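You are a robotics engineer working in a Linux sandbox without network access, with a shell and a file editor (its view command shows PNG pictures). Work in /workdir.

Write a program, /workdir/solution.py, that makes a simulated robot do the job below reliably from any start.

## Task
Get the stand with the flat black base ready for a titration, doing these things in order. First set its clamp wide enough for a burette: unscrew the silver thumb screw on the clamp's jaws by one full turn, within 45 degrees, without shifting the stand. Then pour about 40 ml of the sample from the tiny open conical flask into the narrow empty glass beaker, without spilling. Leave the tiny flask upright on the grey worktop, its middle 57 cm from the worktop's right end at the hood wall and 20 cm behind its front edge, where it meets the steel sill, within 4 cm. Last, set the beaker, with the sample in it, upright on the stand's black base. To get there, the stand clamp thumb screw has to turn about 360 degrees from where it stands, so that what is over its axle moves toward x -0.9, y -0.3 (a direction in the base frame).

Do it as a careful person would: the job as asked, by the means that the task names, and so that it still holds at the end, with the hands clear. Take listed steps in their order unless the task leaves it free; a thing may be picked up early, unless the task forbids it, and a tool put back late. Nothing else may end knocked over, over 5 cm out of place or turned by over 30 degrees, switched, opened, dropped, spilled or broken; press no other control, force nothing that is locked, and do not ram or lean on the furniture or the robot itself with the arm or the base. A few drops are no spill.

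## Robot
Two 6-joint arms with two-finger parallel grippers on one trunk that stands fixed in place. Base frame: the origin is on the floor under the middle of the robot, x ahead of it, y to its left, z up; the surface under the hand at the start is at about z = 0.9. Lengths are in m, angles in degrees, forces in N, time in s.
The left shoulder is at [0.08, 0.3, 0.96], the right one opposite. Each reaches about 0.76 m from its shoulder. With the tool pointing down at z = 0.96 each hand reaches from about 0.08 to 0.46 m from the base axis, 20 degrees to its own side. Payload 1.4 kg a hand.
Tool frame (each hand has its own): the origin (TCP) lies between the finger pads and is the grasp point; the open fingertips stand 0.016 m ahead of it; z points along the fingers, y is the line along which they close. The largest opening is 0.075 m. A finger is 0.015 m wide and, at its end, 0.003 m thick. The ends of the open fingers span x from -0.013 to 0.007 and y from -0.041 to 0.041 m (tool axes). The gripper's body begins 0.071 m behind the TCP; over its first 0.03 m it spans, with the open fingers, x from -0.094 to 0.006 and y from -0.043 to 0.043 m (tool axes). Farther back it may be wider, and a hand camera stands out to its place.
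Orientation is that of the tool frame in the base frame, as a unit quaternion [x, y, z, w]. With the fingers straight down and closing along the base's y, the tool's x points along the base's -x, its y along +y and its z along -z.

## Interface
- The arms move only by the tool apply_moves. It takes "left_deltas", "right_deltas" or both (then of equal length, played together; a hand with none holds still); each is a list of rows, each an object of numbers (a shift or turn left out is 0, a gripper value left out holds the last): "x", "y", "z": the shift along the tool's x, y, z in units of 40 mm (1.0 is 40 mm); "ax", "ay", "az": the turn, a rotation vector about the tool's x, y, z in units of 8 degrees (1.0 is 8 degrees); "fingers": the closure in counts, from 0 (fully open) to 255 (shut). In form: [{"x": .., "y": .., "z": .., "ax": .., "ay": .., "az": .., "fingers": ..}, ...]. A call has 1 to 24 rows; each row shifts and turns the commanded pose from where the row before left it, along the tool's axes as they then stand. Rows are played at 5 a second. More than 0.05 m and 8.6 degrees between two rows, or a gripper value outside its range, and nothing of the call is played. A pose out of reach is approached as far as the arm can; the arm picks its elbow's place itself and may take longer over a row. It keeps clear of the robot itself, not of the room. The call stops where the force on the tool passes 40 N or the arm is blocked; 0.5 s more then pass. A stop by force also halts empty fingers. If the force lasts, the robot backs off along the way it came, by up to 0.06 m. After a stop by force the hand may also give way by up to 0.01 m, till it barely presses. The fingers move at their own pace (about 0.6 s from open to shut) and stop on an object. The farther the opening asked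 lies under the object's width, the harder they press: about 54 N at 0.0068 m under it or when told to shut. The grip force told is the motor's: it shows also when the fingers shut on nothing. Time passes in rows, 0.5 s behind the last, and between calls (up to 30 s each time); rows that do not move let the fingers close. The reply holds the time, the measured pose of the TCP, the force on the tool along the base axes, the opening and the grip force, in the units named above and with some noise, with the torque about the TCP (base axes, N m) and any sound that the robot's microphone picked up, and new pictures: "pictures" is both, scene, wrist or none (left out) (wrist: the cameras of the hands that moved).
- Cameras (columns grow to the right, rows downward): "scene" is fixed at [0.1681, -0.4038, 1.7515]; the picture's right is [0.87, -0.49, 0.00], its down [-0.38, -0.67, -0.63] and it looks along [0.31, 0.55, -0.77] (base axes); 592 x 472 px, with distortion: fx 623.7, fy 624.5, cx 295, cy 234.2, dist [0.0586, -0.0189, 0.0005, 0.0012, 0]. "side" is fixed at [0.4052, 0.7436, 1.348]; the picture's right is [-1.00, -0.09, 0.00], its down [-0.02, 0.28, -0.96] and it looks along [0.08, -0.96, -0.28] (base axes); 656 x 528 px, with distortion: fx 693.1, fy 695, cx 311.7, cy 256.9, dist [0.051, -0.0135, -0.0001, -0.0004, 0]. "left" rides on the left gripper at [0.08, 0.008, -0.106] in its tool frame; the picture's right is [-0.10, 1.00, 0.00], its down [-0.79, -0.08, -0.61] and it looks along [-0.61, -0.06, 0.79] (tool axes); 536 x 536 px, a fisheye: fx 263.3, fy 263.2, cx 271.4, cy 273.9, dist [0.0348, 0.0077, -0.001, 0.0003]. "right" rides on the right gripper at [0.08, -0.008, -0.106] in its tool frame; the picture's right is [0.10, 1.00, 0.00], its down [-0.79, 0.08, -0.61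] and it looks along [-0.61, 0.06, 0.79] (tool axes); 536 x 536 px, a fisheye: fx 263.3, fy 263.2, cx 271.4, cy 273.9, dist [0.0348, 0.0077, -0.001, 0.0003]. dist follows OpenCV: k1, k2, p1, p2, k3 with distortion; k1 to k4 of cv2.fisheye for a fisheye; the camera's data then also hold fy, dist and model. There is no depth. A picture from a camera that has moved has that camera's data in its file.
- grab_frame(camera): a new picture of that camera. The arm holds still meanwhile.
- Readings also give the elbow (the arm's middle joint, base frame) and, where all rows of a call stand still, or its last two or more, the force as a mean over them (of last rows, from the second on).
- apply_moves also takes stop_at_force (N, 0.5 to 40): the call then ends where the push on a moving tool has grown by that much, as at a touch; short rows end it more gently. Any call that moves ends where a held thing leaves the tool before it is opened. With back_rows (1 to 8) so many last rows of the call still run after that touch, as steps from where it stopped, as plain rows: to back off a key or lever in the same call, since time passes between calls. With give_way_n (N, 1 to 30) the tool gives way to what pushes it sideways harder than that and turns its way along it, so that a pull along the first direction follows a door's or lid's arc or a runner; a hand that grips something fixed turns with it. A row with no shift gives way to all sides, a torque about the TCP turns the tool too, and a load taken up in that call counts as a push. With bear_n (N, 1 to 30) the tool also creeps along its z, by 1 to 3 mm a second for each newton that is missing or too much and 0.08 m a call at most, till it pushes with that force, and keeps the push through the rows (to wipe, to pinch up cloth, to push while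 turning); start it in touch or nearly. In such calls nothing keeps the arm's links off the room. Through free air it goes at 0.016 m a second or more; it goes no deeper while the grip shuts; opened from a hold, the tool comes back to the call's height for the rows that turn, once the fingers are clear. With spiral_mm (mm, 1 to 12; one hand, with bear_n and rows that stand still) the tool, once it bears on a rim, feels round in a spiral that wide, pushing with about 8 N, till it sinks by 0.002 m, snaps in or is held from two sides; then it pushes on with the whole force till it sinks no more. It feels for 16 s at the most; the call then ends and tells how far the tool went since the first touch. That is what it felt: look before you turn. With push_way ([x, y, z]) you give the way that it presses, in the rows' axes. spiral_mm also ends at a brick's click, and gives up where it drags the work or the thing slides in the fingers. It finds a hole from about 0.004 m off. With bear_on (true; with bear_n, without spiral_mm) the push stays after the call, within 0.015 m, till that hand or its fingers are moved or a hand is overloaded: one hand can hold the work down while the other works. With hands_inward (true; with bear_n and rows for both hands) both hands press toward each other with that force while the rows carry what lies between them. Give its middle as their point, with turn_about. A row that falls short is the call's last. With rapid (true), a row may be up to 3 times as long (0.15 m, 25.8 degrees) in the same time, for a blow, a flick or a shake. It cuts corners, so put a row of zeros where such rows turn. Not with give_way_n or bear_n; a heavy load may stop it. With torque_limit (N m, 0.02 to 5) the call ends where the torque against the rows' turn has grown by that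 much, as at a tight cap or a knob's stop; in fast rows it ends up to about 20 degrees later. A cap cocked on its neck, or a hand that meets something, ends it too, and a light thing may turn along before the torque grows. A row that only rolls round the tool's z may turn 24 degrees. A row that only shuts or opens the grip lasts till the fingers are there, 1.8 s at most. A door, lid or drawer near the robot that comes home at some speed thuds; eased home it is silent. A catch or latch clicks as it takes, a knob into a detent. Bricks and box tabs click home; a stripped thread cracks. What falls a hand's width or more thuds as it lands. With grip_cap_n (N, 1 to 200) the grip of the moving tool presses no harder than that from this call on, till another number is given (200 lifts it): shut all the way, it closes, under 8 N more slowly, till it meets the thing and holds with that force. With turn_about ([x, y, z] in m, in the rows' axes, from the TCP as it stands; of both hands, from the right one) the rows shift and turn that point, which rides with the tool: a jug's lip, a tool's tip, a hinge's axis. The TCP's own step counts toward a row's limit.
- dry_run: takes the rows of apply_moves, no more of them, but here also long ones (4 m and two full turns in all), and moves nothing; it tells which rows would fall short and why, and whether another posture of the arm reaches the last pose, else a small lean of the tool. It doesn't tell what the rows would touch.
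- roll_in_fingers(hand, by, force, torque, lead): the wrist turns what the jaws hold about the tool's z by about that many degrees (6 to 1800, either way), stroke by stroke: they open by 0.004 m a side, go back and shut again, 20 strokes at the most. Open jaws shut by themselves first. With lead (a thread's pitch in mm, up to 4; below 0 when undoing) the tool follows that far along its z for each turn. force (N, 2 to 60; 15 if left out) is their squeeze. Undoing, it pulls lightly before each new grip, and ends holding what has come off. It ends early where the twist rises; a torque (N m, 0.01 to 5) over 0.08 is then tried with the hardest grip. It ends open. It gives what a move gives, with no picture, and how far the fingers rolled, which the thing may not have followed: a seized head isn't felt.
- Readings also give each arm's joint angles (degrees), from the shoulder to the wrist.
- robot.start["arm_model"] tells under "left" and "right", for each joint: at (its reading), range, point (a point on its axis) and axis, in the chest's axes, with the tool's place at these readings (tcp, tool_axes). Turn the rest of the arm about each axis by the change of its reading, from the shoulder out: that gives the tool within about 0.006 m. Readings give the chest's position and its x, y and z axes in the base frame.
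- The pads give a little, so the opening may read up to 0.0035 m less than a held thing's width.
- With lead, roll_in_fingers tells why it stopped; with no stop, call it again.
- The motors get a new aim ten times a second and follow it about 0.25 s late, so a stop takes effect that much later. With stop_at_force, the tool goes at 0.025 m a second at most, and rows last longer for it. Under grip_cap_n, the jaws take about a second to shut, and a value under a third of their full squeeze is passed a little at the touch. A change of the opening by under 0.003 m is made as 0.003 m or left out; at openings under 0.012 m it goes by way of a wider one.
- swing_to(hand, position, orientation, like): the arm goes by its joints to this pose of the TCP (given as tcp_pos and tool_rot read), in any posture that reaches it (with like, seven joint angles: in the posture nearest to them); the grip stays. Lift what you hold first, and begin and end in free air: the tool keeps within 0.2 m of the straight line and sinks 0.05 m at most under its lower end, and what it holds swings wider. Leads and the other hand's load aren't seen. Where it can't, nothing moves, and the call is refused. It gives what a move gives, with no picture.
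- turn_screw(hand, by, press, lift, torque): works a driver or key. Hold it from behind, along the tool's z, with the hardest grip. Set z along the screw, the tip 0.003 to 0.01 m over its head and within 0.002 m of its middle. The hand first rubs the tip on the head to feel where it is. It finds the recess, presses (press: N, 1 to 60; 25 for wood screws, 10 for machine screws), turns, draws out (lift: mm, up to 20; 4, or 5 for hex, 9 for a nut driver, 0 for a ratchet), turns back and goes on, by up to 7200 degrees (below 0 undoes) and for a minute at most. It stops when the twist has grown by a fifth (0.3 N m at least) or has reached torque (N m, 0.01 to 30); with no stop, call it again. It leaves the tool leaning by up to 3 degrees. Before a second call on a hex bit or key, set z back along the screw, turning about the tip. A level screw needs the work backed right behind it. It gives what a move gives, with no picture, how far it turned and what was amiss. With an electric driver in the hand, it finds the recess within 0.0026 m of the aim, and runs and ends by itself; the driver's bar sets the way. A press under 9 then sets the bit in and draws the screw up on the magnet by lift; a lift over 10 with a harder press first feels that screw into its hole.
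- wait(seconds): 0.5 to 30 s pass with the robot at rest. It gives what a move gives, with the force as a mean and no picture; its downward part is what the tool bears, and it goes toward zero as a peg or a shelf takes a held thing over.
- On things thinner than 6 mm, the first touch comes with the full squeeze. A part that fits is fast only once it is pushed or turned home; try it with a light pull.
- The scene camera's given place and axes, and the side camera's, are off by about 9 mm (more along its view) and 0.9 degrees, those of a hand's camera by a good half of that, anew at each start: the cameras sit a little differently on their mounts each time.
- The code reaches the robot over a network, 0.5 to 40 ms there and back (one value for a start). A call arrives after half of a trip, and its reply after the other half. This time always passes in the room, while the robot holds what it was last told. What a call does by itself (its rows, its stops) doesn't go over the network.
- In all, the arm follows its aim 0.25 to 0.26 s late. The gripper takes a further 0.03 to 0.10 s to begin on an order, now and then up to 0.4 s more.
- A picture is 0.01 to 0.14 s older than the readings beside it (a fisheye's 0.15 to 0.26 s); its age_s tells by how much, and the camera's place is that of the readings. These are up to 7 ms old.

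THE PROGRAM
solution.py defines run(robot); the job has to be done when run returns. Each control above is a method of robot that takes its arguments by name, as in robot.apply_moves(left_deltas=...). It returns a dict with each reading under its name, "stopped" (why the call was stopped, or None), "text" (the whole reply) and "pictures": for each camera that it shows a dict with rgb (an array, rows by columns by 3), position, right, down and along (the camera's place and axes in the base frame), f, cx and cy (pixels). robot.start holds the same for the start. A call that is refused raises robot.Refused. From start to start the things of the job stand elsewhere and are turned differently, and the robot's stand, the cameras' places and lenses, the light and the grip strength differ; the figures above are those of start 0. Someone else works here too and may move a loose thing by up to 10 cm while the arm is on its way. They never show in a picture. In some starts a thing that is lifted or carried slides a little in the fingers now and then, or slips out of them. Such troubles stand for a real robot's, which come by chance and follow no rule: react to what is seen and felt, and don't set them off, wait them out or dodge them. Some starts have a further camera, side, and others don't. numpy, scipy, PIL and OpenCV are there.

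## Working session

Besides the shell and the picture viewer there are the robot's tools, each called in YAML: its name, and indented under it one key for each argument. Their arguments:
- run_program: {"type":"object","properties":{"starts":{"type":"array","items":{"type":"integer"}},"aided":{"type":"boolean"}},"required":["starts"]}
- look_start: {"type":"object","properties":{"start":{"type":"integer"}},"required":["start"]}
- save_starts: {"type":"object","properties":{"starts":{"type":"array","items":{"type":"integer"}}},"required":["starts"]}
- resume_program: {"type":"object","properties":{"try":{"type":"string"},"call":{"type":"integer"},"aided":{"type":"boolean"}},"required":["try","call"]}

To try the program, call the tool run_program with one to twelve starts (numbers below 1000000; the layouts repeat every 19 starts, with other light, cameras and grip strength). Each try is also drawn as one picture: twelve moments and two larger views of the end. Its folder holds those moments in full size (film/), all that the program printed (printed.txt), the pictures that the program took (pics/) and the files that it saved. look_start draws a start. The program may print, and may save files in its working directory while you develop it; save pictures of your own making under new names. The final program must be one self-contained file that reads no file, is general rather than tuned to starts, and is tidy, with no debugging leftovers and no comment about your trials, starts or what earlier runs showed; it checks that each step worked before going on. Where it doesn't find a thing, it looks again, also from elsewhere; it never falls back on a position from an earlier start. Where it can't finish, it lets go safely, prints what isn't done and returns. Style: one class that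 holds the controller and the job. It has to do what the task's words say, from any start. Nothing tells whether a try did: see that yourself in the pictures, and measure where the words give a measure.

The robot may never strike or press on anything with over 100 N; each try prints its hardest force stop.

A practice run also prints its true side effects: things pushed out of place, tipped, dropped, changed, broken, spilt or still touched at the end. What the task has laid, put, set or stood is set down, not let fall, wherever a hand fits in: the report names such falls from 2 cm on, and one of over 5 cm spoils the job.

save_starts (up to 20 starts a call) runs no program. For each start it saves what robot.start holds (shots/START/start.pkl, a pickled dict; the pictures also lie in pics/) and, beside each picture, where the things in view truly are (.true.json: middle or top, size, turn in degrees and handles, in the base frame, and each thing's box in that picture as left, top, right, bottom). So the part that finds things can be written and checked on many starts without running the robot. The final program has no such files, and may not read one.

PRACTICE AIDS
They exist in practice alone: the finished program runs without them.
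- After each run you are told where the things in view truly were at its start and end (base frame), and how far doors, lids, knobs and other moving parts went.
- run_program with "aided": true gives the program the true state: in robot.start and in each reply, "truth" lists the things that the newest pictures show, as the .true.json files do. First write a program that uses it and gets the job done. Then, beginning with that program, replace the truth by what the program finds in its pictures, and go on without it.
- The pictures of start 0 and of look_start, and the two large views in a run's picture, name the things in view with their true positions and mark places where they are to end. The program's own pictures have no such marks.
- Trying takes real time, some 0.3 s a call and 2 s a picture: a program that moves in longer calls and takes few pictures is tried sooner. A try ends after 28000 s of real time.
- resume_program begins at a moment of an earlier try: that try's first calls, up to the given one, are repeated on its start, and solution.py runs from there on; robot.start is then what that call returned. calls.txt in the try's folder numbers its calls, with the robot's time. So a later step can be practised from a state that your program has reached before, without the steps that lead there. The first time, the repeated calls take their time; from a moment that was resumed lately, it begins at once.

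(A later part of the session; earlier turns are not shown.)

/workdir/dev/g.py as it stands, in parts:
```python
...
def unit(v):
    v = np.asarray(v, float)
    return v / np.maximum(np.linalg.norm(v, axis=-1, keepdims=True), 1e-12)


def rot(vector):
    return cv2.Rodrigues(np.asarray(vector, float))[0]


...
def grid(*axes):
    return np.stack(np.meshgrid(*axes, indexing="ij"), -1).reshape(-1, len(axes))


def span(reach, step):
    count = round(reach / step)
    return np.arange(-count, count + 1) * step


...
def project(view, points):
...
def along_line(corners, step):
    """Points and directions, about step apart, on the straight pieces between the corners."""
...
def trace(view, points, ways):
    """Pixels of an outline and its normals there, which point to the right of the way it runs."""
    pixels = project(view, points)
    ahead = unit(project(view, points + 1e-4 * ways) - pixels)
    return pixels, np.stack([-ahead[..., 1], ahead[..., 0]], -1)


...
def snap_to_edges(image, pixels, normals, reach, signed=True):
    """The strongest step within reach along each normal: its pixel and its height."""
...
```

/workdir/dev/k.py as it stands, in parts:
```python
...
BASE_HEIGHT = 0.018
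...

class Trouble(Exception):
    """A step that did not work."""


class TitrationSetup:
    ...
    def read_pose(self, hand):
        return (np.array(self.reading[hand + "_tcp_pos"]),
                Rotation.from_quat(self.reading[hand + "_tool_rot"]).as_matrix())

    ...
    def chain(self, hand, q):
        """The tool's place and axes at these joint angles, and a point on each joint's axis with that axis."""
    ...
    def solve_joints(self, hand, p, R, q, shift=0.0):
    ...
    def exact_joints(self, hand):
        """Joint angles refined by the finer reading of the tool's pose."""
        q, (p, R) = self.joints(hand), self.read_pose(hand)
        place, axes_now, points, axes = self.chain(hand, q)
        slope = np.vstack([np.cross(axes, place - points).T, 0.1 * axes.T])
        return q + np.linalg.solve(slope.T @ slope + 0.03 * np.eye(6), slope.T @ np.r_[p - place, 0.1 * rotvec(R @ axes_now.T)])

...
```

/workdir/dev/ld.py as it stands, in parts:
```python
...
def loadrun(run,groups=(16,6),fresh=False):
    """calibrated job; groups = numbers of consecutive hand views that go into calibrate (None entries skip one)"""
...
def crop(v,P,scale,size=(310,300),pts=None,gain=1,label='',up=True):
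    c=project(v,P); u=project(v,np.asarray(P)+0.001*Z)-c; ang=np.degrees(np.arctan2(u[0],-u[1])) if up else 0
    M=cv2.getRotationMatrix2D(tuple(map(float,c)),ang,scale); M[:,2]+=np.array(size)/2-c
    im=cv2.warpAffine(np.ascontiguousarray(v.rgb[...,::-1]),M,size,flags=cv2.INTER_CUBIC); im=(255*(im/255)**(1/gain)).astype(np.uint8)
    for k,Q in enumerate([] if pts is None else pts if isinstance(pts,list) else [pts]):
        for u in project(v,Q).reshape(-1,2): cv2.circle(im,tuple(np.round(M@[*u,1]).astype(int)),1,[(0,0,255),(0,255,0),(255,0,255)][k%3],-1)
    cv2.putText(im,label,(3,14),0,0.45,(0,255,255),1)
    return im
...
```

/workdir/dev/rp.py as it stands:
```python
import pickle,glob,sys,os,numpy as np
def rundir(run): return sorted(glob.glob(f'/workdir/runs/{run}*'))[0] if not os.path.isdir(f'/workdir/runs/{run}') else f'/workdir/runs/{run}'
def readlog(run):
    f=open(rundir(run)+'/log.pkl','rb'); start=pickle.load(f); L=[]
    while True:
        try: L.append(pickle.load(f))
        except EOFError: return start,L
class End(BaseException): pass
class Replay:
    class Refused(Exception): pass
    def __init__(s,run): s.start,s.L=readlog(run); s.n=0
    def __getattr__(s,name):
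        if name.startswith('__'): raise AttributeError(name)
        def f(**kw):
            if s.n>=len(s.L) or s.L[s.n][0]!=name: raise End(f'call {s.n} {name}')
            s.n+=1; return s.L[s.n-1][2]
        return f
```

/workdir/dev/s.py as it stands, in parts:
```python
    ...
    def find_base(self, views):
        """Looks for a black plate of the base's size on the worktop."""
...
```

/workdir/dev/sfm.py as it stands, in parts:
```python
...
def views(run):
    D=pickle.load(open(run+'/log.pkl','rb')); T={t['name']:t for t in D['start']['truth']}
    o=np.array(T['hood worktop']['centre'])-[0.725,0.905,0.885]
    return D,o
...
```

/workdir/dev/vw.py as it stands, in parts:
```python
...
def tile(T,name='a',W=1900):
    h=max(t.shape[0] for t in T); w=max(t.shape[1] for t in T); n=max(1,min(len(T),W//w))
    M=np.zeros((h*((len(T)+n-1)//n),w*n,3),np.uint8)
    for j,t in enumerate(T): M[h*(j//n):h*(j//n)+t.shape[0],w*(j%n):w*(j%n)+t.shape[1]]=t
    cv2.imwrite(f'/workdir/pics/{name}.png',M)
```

View /workdir/runs/015_start0/film.png

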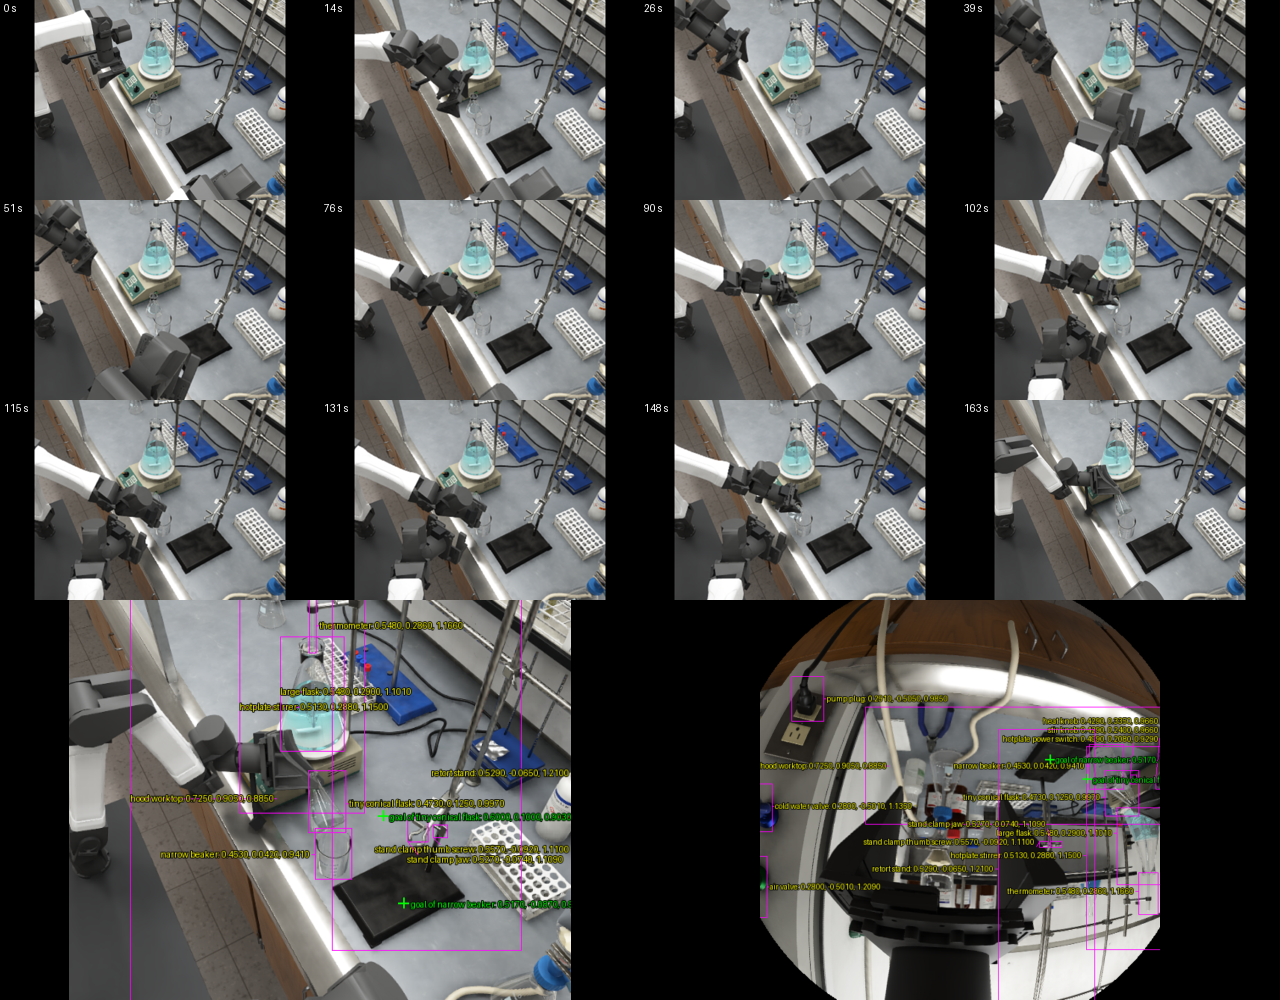

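```bash
cd /workdir/dev; python3 - <<'E'
import rp,numpy as np
s,L=rp.readlog('015_start0')
r=L[70][2]; print([k for k in r if not k.startswith(('left','right'))]); print(r['text'][:1500].replace('\n',' | '))
E
export OMP_NUM_THREADS=1; cat > t24.py <<'E'
from ld import *
j,L=loadrun(sys.argv[1],(16,5))
b=j.find_base(j.views[:16]); T=j.truth
f=lambda n:b[:3]+rot(b[3]*Z)@(np.array(T[n]['centre'])-T['retort stand base']['top']-[0.007,0.023,0])
fl,be=f('tiny conical flask'),f('narrow beaker'); P=(fl+be)/2
ims=[crop(v,P,np.linalg.norm(v.p-P)*11,(620,480),None,1,f'{k} {np.linalg.norm(v.p-P):.2f}') for k,v in enumerate(j.views[16:]+L[:1])]
tile(ims)
E
python3 t24.py 015_start0
```

```text
['stopped', 'text', 't', 'chest position', 'chest axes', 'truth', 'pictures']
t: 116.3 | left_tcp_pos: [0.4438, 0.087, 1.0154] | left_tool_rot: [0.514, 0.723, 0.211, 0.41] | left_contact_force: [-1.5, 3.0, -1.8] | left_ft_torque: [-0.16, 0.01, -0.02] | left_grip_width: 0.0272 | left_grip_force: 26.9 | left_joint angles: [42.5, 4.8, 0.0, 109.8, 15.8, 117.5, -41.2] | left_elbow: [0.0909, 0.2721, 1.2229] | left hand out of reach, approached as far as the arm can: row 1 (row 1: the arm would meet the other arm; short by 0.004 m and 1.0 degrees) | right_tcp_pos: [0.3054, -0.0028, 1.047] | right_tool_rot: [-0.191, 0.815, 0.107, 0.536] | right_contact_force: [-1.2, -1.9, 0.0] | right_ft_torque: [0.0, 0.0, 0.01] | right_grip_width: 0.075 | right_grip_force: 0.0 | right_joint angles: [63.2, -13.9, 0.0, 123.5, 9.8, 125.0, 16.1] | right_elbow: [0.04, -0.339, 1.2158] | left joints allow a turn about the tool's z of: [0.0, -160.0] | chest position: [-0.0001, 0.0, 0.9599] | chest axes: [[1.0, 0.0, 0.0], [0.0, 1.0, 0.0], [0.0, 0.0, 1.0]]
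base 1.2653474 [ 0.5189 -0.0626  0.9136  0.0018] 0.8977454562568455
```

View /workdir/pics/a.png

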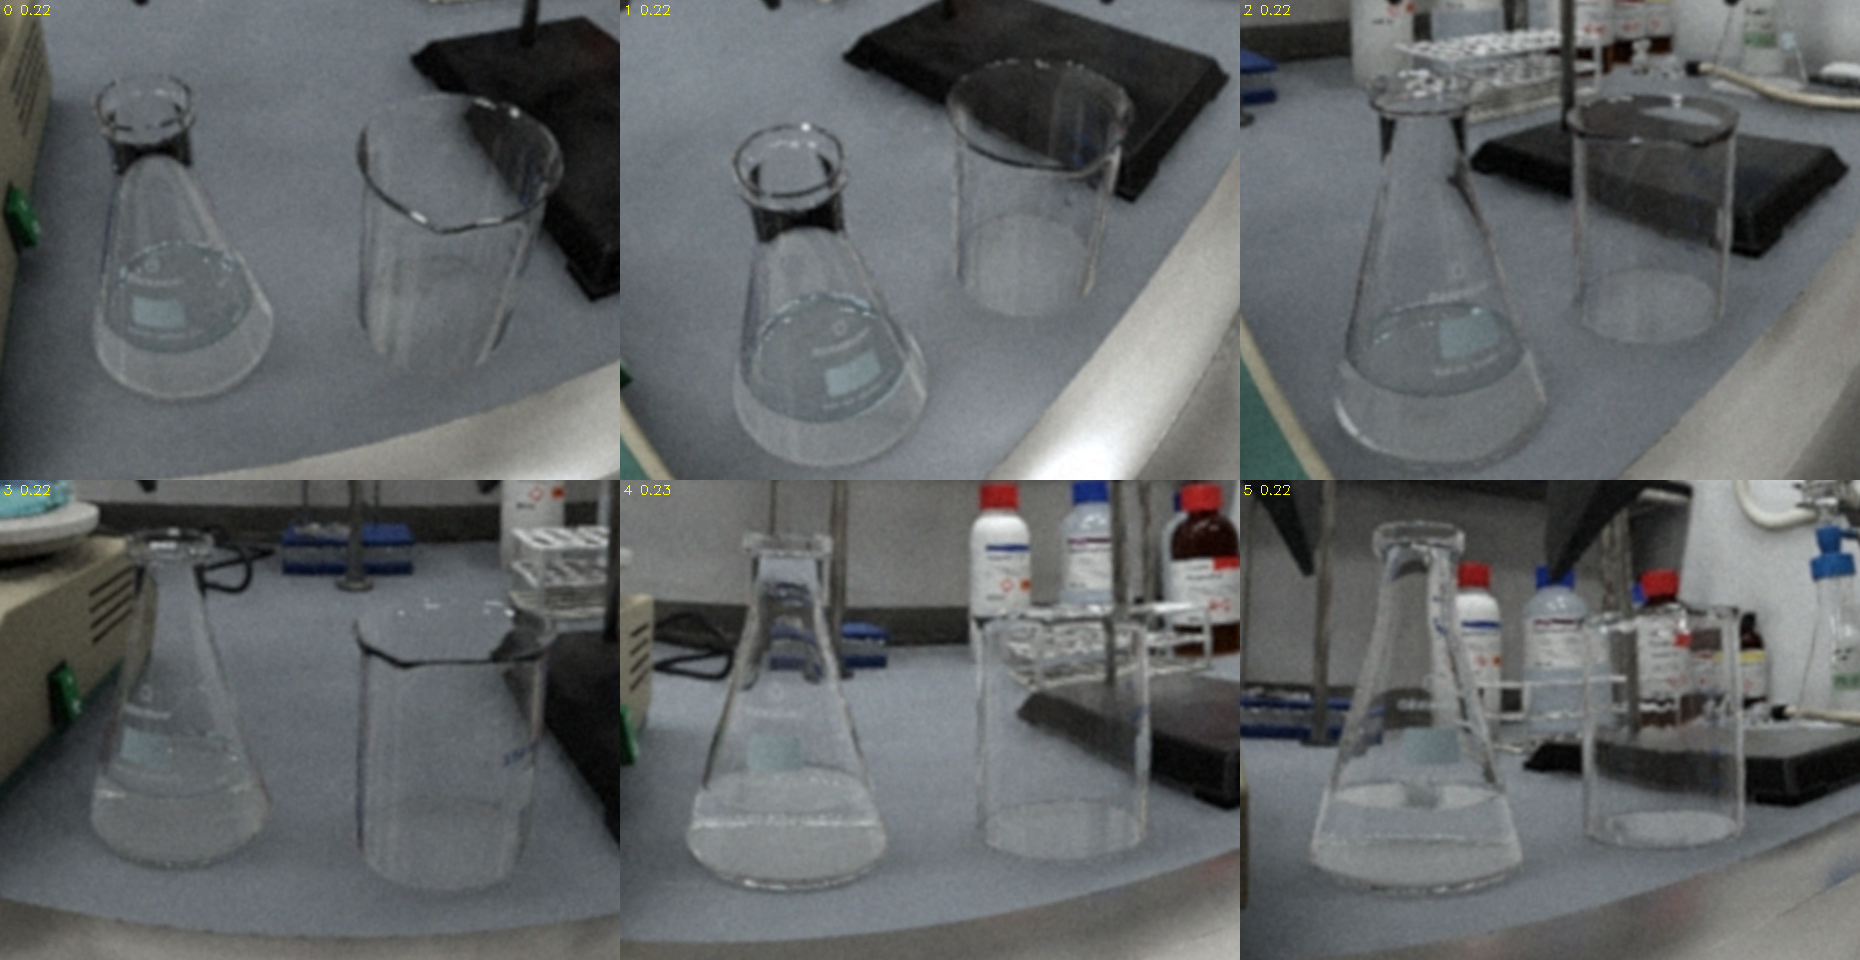

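```bash
cd /workdir/dev; export OMP_NUM_THREADS=1; cat > v.py <<'E'

    # ---- The glassware

    @staticmethod
    def glass_outline(shape, eye):
        """The silhouette and the rings of a glass, seen from the eye; all in the glass's own axes."""
        corners, ways = along_line(shape.profile, 0.003)
        radii, heights, slopes = corners[:, 0], corners[:, 1], ways[:, 0] / ways[:, 1]
        cosines = (radii + slopes * (eye[2] - heights)) / np.hypot(eye[0], eye[1])
        shown, facing = np.abs(cosines) < 1, np.arctan2(eye[1], eye[0])
        points, ways = [], []
        for side in (1, -1):
            angles = facing + side * np.arccos(cosines[shown])
            points.append(np.column_stack([radii[shown] * np.cos(angles), radii[shown] * np.sin(angles), heights[shown]]))
            ways.append(unit(np.cross(np.column_stack([np.cos(angles), np.sin(angles), -slopes[shown]]), eye - points[-1])))
        for radius, height, reach in shape.rings:
            ring, along = circle(radius, facing + np.radians(span(reach, np.degrees(0.003 / radius))))
            points.append(ring + height * Z)
            ways.append(along)
        return np.vstack(points), np.vstack(ways)
E
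cat >> g.py <<'E'


def circle(radius, angles):
    """Points and directions on a level circle round the origin."""
    outward = np.column_stack([np.cos(angles), np.sin(angles), 0 * angles])
    return radius * outward, np.cross(Z, outward)
E
python3 - <<'E'
s=open('k.py').read()
s=s.replace('''

class Trouble''','''
# Glasses: the outside as (radius, height), and rings as (radius, height, degrees to either side that show).
FLASK = Record(name="flask", height=0.105, radius=0.0325,
               profile=np.array([[27, 1], [31, 5], [32.3, 11], [31.3, 17], [11.2, 84], [11.2, 99]]) / 1000,
               rings=((0.0135, 0.1025, 180), (0.028, 0.002, 60)))
BEAKER = Record(name="beaker", height=0.081, radius=0.03,
                profile=np.array([[27.5, 3], [27.5, 76]]) / 1000,
                rings=((0.029, 0.080, 180), (0.0265, 0.001, 180)))


class Trouble''',1)
open('k.py','w').write(s)
E
./build.sh g.py k.py s.py c.py v.py harness.py sv.py e9.py
cat > t25.py <<'E'
from ld import *
j,L=loadrun('015_start0',(16,5))
V=j.views[16:]+L[:1]
fl,be=np.array([0.4545,0.1514,0.8956]),np.array([0.4417,0.0604,0.8956])
def fit(shape,p):
    for reach in (6,4,3,2,2):
        F=[]
        for v in V:
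            P,W=j.glass_outline(shape,v.p-p); px,nr=trace(v,p+P,W); e,h=snap_to_edges(v.grey,px,nr,reach,False); F.append((v,P,e,nr,np.minimum(h/10,1)))
        p=optimize.least_squares(lambda g:np.concatenate([((project(v,g+P)-e)*nr).sum(1)*w for v,P,e,nr,w in F]),p,loss='cauchy',x_scale=0.01).x
    return p
for shape,p,nm in((FLASK,fl,'a'),(BEAKER,be,'b')):
    p=fit(shape,p); print(p)
    tile([crop(v,p+shape.height/2*Z,np.linalg.norm(v.p-p-shape.height/2*Z)*19,(420,600),p+j.glass_outline(shape,v.p-p)[0],1.2) for v in (V[1],V[2],V[4],V[5])],nm)
E
python3 t25.py
```

```text
[0.4505 0.1525 0.8954]
[0.4366 0.0621 0.8989]
```

View /workdir/pics/a.png

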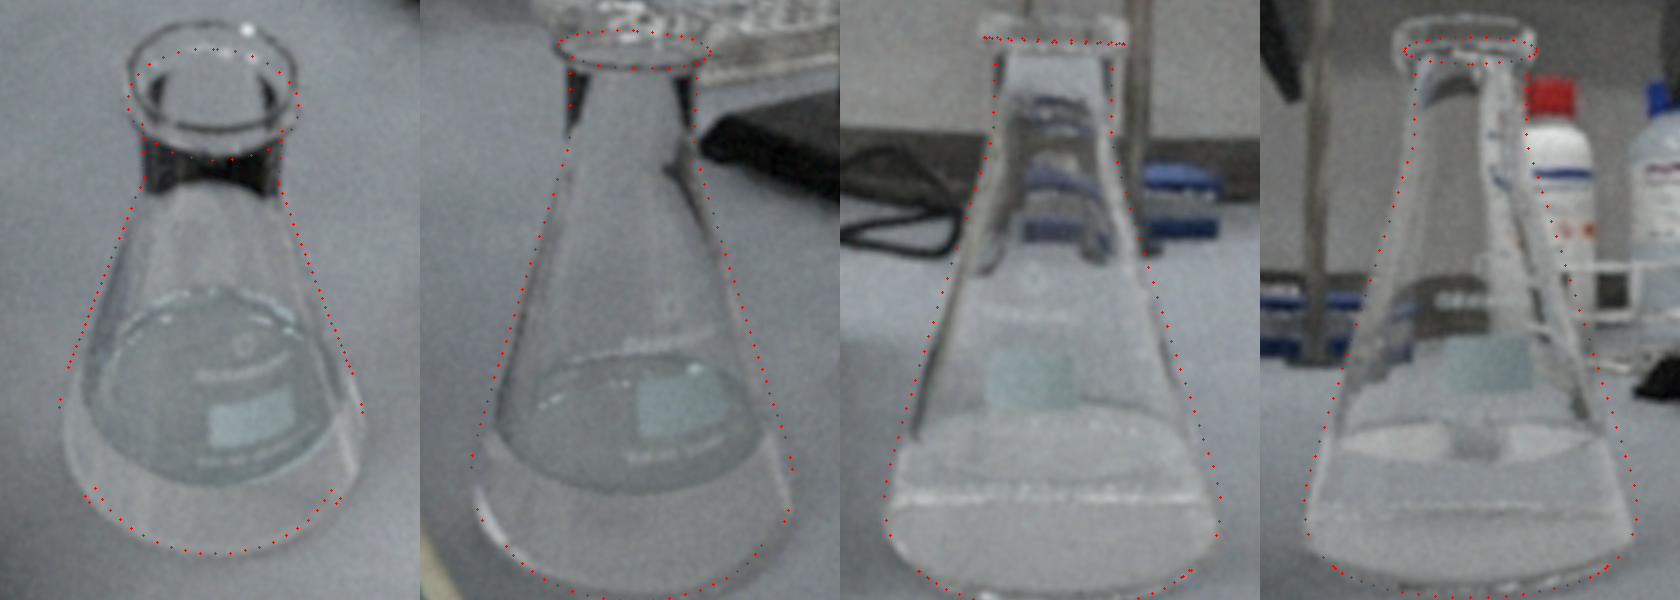

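View /workdir/pics/b.png

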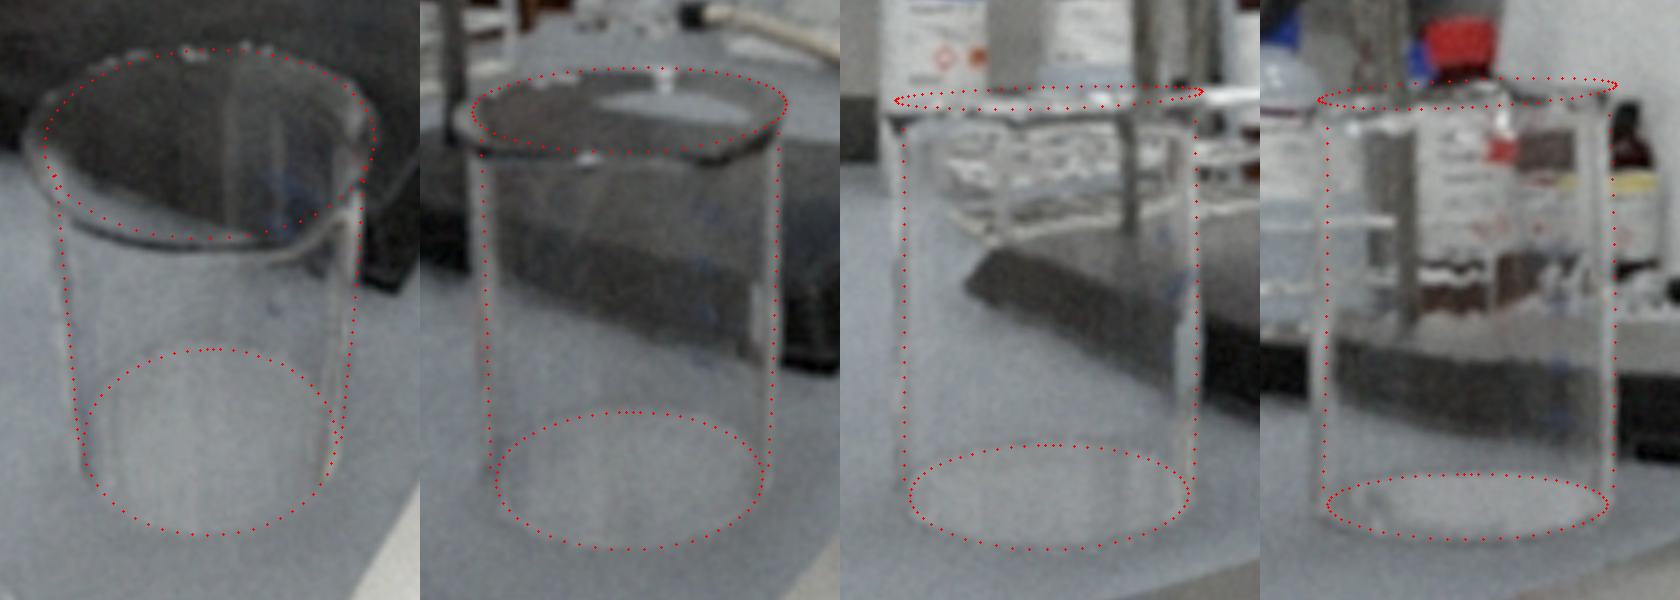

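```bash
cd /workdir/dev; export OMP_NUM_THREADS=1; python3 - <<'E'
s=open('k.py').read()
s=s.replace("rings=((0.0135, 0.1025, 180), (0.028, 0.002, 60))","rings=((0.0133, 0.104, 180), (0.028, 0.002, 60))")
s=s.replace("[[27.5, 3], [27.5, 76]]","[[28.5, 3], [28.5, 76]]").replace("rings=((0.029, 0.080, 180), (0.0265, 0.001, 180))","rings=((0.031, 0.0795, 180), (0.0265, 0.003, 180))").replace("height=0.081, radius=0.03,","height=0.081, radius=0.033,")
open('k.py','w').write(s)
E
cat >> v.py <<'E'

    @staticmethod
    def edge_maps(view, blur):
        """How clearly the picture has an edge near each pixel, for each of twelve directions of its normal."""
        down, right = (np.nan_to_num(ndimage.gaussian_filter(view.grey, 0.9, order=order)) for order in ((1, 0), (0, 1)))
        maps = []
        for angle in np.arange(12) * np.pi / 12:
            across, along = right * np.cos(angle) + down * np.sin(angle), down * np.cos(angle) - right * np.sin(angle)
            maps.append(cv2.GaussianBlur(across ** 2 / (across ** 2 + 6 * along ** 2 + 1.5 ** 2), (0, 0), blur))
        return np.pad(np.array(maps) - np.mean(maps, 0), ((0, 0), (1, 1), (1, 1)))

    def glass_scores(self, shape, views, centres, shifts, blur):
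        """Places round the centres, and how well the pictures show the glass standing at each of them."""
        scores = np.zeros((len(centres), len(shifts)))
        for view in views:
            maps = self.edge_maps(view, blur)
            for score, centre in zip(scores, centres):
                points, ways = self.glass_outline(shape, view.p - centre)
                pixels, normals = trace(view, centre + points, ways)
                kinds = np.int32(np.round(np.arctan2(normals[:, 1], normals[:, 0]) * 12 / np.pi)) % 12
                slopes = np.array([project(view, centre + points + 0.001 * axis) - pixels for axis in np.eye(3)]) / 0.001
                spots = np.clip(pixels + np.tensordot(shifts, slopes, 1) + 1.5, 0, np.array(maps.shape[:0:-1]) - 1).astype(int)
                score += maps[kinds, spots[..., 1], spots[..., 0]].mean(1) / len(views)
        return (centres[:, None] + shifts).reshape(-1, 3), scores.ravel()
E
./build.sh g.py k.py s.py c.py v.py harness.py sv.py e9.py
cat > t26.py <<'E'
from ld import *
S.say=lambda *a:None
for run in sys.argv[1:]:
    j,L=loadrun(run,(16,)); b=j.find_base(j.views[:16]); T=j.truth
    if not T: continue
    f=lambda n:b[:3]+rot(b[3]*Z)@(np.array(T[n]['centre'])-T['retort stand base']['top']-[0.007,0.023,0])
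    for shape,n in((FLASK,'tiny conical flask'),(BEAKER,'narrow beaker')):
        t0=time.time()
        C=b[:3]+grid(np.arange(-0.14,0.2,0.021),np.arange(-0.2,0.36,0.021),[-BASE_HEIGHT])
        P,s=j.glass_scores(shape,j.views[:8],C,grid(span(0.009,0.003),span(0.009,0.003),[0]),1.2)
        p=P[s.argmax()]; far=np.linalg.norm(P-p,axis=1)>0.03; q=P[far][s[far].argmax()]
        P2,s2=j.glass_scores(shape,j.views[:8],p[None],grid(*[span(0.006,0.001)]*3),0.7)
        p2=P2[s2.argmax()]
        print(run,shape.name,'%.3f %.3f'%(s.max(),s[far].max()),(q-b[:3])[:2].round(2),'%.3f'%s2.max(),((p2-f(n))[:2]*1000).round(),round((p2[2]-b[2]+BASE_HEIGHT)*1000),round(time.time()-t0,1))
E
python3 t26.py 008_start0 008_start4 008_start5 008_start6 009_start4 010_start5 015_start0 2>&1 | tail -20
```

```text
008_start0 flask 0.181 0.067 [-0.09  0.3 ] 0.218 [-5.  1.] -1 2.3
008_start0 beaker 0.170 0.099 [0.09 0.03] 0.207 [-4.  2.] 6 2.2
008_start4 flask 0.175 0.084 [ 0.21 -0.17] 0.204 [-4.  2.] -1 2.3
008_start4 beaker 0.154 0.086 [0.08 0.03] 0.193 [-6.  6.] 6 2.2
008_start5 flask 0.158 0.067 [-0.07  0.04] 0.195 [-3. -0.] -3 2.2
008_start5 beaker 0.181 0.101 [0.09 0.03] 0.205 [-4.  1.] 5 2.2
008_start6 flask 0.155 0.091 [-0.09  0.3 ] 0.189 [-4.  3.] -1 2.3
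008_start6 beaker 0.158 0.095 [0.08 0.04] 0.185 [-4.  4.] 6 2.2
009_start4 flask 0.176 0.077 [ 0.21 -0.17] 0.207 [-5.  3.] 0 2.5
009_start4 beaker 0.154 0.086 [0.09 0.03] 0.189 [-6.  5.] 5 2.4
010_start5 flask 0.156 0.068 [-0.07  0.04] 0.195 [-2.  0.] -4 2.4
010_start5 beaker 0.182 0.108 [ 0.08 -0.04] 0.205 [-0.  0.] 3 2.3
015_start0 flask 0.184 0.066 [-0.09  0.3 ] 0.227 [-6.  1.] 0 2.4
015_start0 beaker 0.170 0.099 [0.08 0.03] 0.204 [-6.  3.] 6 2.4
```

```bash
cd /workdir/dev; export OMP_NUM_THREADS=1; cat > t27.py <<'E'
from ld import *
j,L=loadrun('015_start0',(16,5))
V=j.views[16:]+L[:1]+[j.views[k] for k in (2,3,4,5)]
M=[j.edge_maps(v,0.5) for v in V]; j.edge_maps=lambda v,b:M[[x is v for x in V].index(True)]
def sc(shape,p,sh=np.zeros((1,3))): return j.glass_scores(shape,V,p[None],sh,0.5)
for shape,p in((FLASK,np.array([0.4505,0.1525,0.8956])),(BEAKER,np.array([0.4366,0.0621,0.8956]))):
    P,s=sc(shape,p,grid(span(0.005,0.0005),span(0.005,0.0005),span(0.006,0.001))); print(shape.name,P[s.argmax()],s.max())
    P,s=sc(shape,p,grid(span(0.005,0.0005),span(0.005,0.0005),[0])); p=P[s.argmax()]; print(p,s.max())
    tiny=np.array([[1,50],[1,50.1]])/1000
    for r,h,a in shape.rings:
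        print('ring',r,h); hs=h+span(0.008,0.001); print('     ',(hs*1000).round(1))
        for rr in r+span(0.004,0.001):
            print('%5.1f'%(rr*1000),np.round([100*sc(Record(profile=tiny,rings=((rr,hh,a),)),p)[1][0] for hh in hs]).astype(int))
    print('wall',[(round(d*1000,1),round(100*sc(Record(profile=shape.profile+[d,0],rings=()),p)[1][0])) for d in span(0.004,0.0005)])
E
python3 t27.py
```

```text
flask [0.4505 0.152  0.8946] 0.25903176255189186
[0.4495 0.1525 0.8956] 0.2477965223043781
ring 0.0133 0.104
      [ 96.  97.  98.  99. 100. 101. 102. 103. 104. 105. 106. 107. 108. 109. 110. 111. 112.]
  9.3 [ 2  2  8 12 10 10 15 15 14 11 10 13  8  7  5  3  6]
 10.3 [ 2  1  4  9 12 16 19 19 15 13 11 14 12  9  6  4  7]
 11.3 [ 1  0  2  4 12 18 24 21 13 12 13 13 16 14  6  6  7]
 12.3 [ 2  1  0  4 10 16 21 19 14 12 14 17 16 11 10  8  7]
 13.3 [ 1  2  4  7 10 11 13 16 16 15 13 15 14 11 12 11  8]
 14.3 [ 2  3  5  8  8  7  9 12 12 13 14 12 16 14  9  7  8]
 15.3 [ 1  2  5  8  6  6  9  8  8 10 12 13 14 11  7  5  6]
 16.3 [ 2  2  5  6  4  4  9  6  5  7 10 14 12  6  5  5  5]
 17.3 [ 2  2  2  3  3  6  8  4  3  5  8 11  9  5  4  6  6]
ring 0.028 0.002
      [-6. -5. -4. -3. -2. -1.  0.  1.  2.  3.  4.  5.  6.  7.  8.  9. 10.]
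 24.0 [18 19 18 18 19 18 18 15 11 11  9  6  1 -1 -1  0  0]
 25.0 [18 19 20 20 20 21 18 17 15 14 13 10  5  0 -1 -1 -1]
 26.0 [16 18 21 22 23 24 23 20 16 18 19 16 11  4  0 -1 -1]
 27.0 [18 19 21 22 24 28 26 23 23 19 20 22 17 10  4  1  0]
 28.0 [17 18 20 22 25 26 28 27 25 21 22 24 21 15 10  6  4]
 29.0 [14 16 19 21 25 28 31 29 24 26 27 28 29 22 13  9  7]
 30.0 [10 12 14 17 20 24 31 33 28 24 26 30 35 33 26 15  9]
 31.0 [ 6  8 10 12 15 19 25 30 31 27 25 25 32 38 36 28 21]
 32.0 [ 3  4  5  7 10 13 17 24 29 29 24 24 25 32 36 35 29]
wall [(np.float64(-4.0), 16), (np.float64(-3.5), 19), (np.float64(-3.0), 21), (np.float64(-2.5), 21), (np.float64(-2.0), 21), (np.float64(-1.5), 22), (np.float64(-1.0), 25), (np.float64(-0.5), 28), (np.float64(0.0), 28), (np.float64(0.5), 24), (np.float64(1.0), 19), (np.float64(1.5), 12), (np.float64(2.0), 8), (np.float64(2.5), 4), (np.float64(3.0), 2), (np.float64(3.5), 1), (np.float64(4.0), 0)]
beaker [0.4381 0.0626 0.8976] 0.23615019761330505
[0.4386 0.0621 0.8956] 0.21907047098576127
ring 0.031 0.0795
      [71.5 72.5 73.5 74.5 75.5 76.5 77.5 78.5 79.5 80.5 81.5 82.5 83.5 84.5 85.5 86.5 87.5]
 27.0 [ 4  6  8 10 11 12 13 14 15 13 13 13 12 12 10 10 10]
 28.0 [ 2  4  7  8 11 14 15 15 16 15 16 16 14 13 11 10  9]
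 29.0 [ 2  3  4  6  8 12 16 16 15 17 17 18 15 14 12 10  7]
 30.0 [ 1  3  4  5  7 11 14 17 17 18 18 20 20 17 14 11  8]
 31.0 [ 0  2  3  5  6  8 10 15 18 20 22 23 24 21 17 13  9]
 32.0 [ 0  1  2  3  5  7  9 12 15 20 25 28 25 20 15 11 10]
 33.0 [-1  0  0  2  4  6  7 10 12 17 22 24 22 16 11  9  8]
 34.0 [-1  0  0  1  3  4  6  8 11 15 16 17 15 11  8  6  6]
 35.0 [-1  0  1  1  2  4  4  7 10 12 12 10  9  8  6  5  4]
ring 0.0265 0.003
      [-5. -4. -3. -2. -1.  0.  1.  2.  3.  4.  5.  6.  7.  8.  9. 10. 11.]
 22.5 [ 8  7  7  9  9  9  9 10 10  9 10  9  9  8  8  7  6]
 23.5 [ 7  7  8  9 10 11 10 10 10 11 11 11  9  9  8  8  7]
 24.5 [ 8  8  8  8  9 10 10 10 11 11 12 10 10  9  8  8  7]
 25.5 [ 8  8  8  8  8 10 10 10 12 13 12 10 10  9  7  7  6]
 26.5 [ 7  8  9  8  8  8 10 13 15 17 15 12 10  8  7  6  5]
 27.5 [ 7  8  7  7  8  8 10 13 16 19 17 14 10  8  6  4  4]
 28.5 [ 5  6  7  7  8  9 11 14 16 19 19 15 11  8  7  5  5]
 29.5 [ 4  4  5  5  6  8  9 12 14 15 16 15 12  8  7  6  5]
 30.5 [ 3  3  4  5  5  6  8 10 10 10 11 11 10  7  6  5  4]
wall [(np.float64(-4.0), 18), (np.float64(-3.5), 22), (np.float64(-3.0), 25), (np.float64(-2.5), 27), (np.float64(-2.0), 28), (np.float64(-1.5), 27), (np.float64(-1.0), 28), (np.float64(-0.5), 29), (np.float64(0.0), 32), (np.float64(0.5), 31), (np.float64(1.0), 28), (np.float64(1.5), 21), (np.float64(2.0), 16), (np.float64(2.5), 9), (np.float64(3.0), 3), (np.float64(3.5), -1), (np.float64(4.0), -4)]
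```

```bash
cd /workdir/dev; export OMP_NUM_THREADS=1; python3 - <<'E'
s=open('k.py').read()
s=s.replace("rings=((0.0133, 0.104, 180), (0.028, 0.002, 60))","rings=((0.0118, 0.1025, 180), (0.03, 0.007, 60))").replace("[[27, 1], [31, 5], [32.3, 11], [31.3, 17], [11.2, 84], [11.2, 99]]","[[27, 1], [30.7, 5], [32, 11], [31, 17], [11, 84], [11, 99]]")
s=s.replace("[[28.5, 3], [28.5, 76]]","[[28.7, 4], [28.7, 76]]").replace("rings=((0.031, 0.0795, 180), (0.0265, 0.003, 180))","rings=((0.0318, 0.0815, 180), (0.028, 0.004, 180))")
open('k.py','w').write(s)
E
./build.sh g.py k.py s.py c.py v.py harness.py sv.py e9.py
cat > t28.py <<'E'
from ld import *
r=rp.Replay(sys.argv[1]); j=TitrationSetup(r); h='left'; p,R=j.read_pose(h)
for i,(n,kw,rep) in enumerate(r.L[:int(sys.argv[3])]):
    j.reading.update(rep)
    if n=='apply_moves' and h+'_deltas' in kw:
        for row in kw[h+'_deltas']:
            g=lambda *k:np.array([row.get(x,0) for x in k]); p=p+R@g('x','y','z')*0.04; R=R@rot(np.radians(8*g('ax','ay','az')))
        if rep['stopped']: p,R=j.read_pose(h)
        q=j.exact_joints(h); qc=j.solve_joints(h,p,R,q); P,RR,pts,ax=j.chain(h,q)
        tau=(ax*np.cross(P+RR@[0.05,0,0.02]-pts,-Z)).sum(1)
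        if i>=int(sys.argv[2]): print(i,rep['left_grip_width'],np.degrees(qc-q).round(2),tau.round(2),rep['left_contact_force'],rep['left_ft_torque'])
E
python3 t28.py 015_start0 44 68
```

```text
44 0.075 [-0.43 -0.33  0.42 -0.68 -0.55 -0.37] [ 0.    0.34  0.45  0.2  -0.02 -0.  ] [0.8, -2.7, 0.8] [-0.03, 0.02, 0.07]
46 0.0549 [-0.41 -0.18  0.08 -0.36 -0.57 -0.42] [ 0.    0.34  0.45  0.2  -0.02 -0.  ] [0.7, -1.0, 1.6] [0.0, 0.03, 0.05]
47 0.0549 [-0.42  0.73  0.14 -0.74 -0.56 -0.25] [ 0.    0.34  0.46  0.22  0.   -0.  ] [-1.0, -0.7, 2.1] [-0.02, 0.05, 0.05]
49 0.0549 [-0.4   0.59 -0.97 -0.78 -0.53 -0.08] [ 0.    0.35  0.45  0.22  0.   -0.  ] [-3.1, 0.7, -1.3] [0.0, 0.05, 0.03]
50 0.0549 [-0.07  0.33 -0.61 -0.66 -0.24  0.24] [ 0.    0.41  0.44  0.22  0.   -0.  ] [-3.1, 2.0, -0.8] [0.05, 0.05, -0.02]
52 0.0272 [-0.08  0.31 -0.58  0.05 -0.15  0.03] [ 0.    0.41  0.45  0.22  0.   -0.  ] [-1.7, 1.0, -0.1] [-0.04, -0.09, 0.0]
55 0.0272 [ 0.1  -0.68 -1.16 -0.93 -0.14 -0.15] [ 0.    0.4   0.46  0.22  0.   -0.  ] [-0.2, 0.0, -2.6] [0.0, -0.08, 0.01]
58 0.0272 [-0.33  0.35 -1.05 -1.15 -0.77 -0.47] [ 0.    0.4   0.44  0.19  0.03 -0.  ] [-3.4, 0.1, -2.9] [-0.06, -0.07, 0.05]
59 0.0272 [ 0.18  0.19 -1.21 -0.53  0.25 -0.84] [ 0.    0.4   0.43  0.18 -0.01  0.03] [-3.0, 1.6, -3.7] [-0.12, -0.05, -0.02]
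62 0.0272 [ 0.32  0.27 -1.13 -0.41  1.14 -0.76] [ 0.    0.39  0.38  0.14 -0.07  0.06] [-2.0, 2.8, -3.0] [-0.15, 0.01, -0.04]
66 0.0272 [ 0.93  1.14 -1.79  0.26  3.18 -1.87] [ 0.    0.38  0.36  0.11 -0.09  0.07] [-2.8, 3.5, -2.6] [-0.13, 0.0, -0.05]
```

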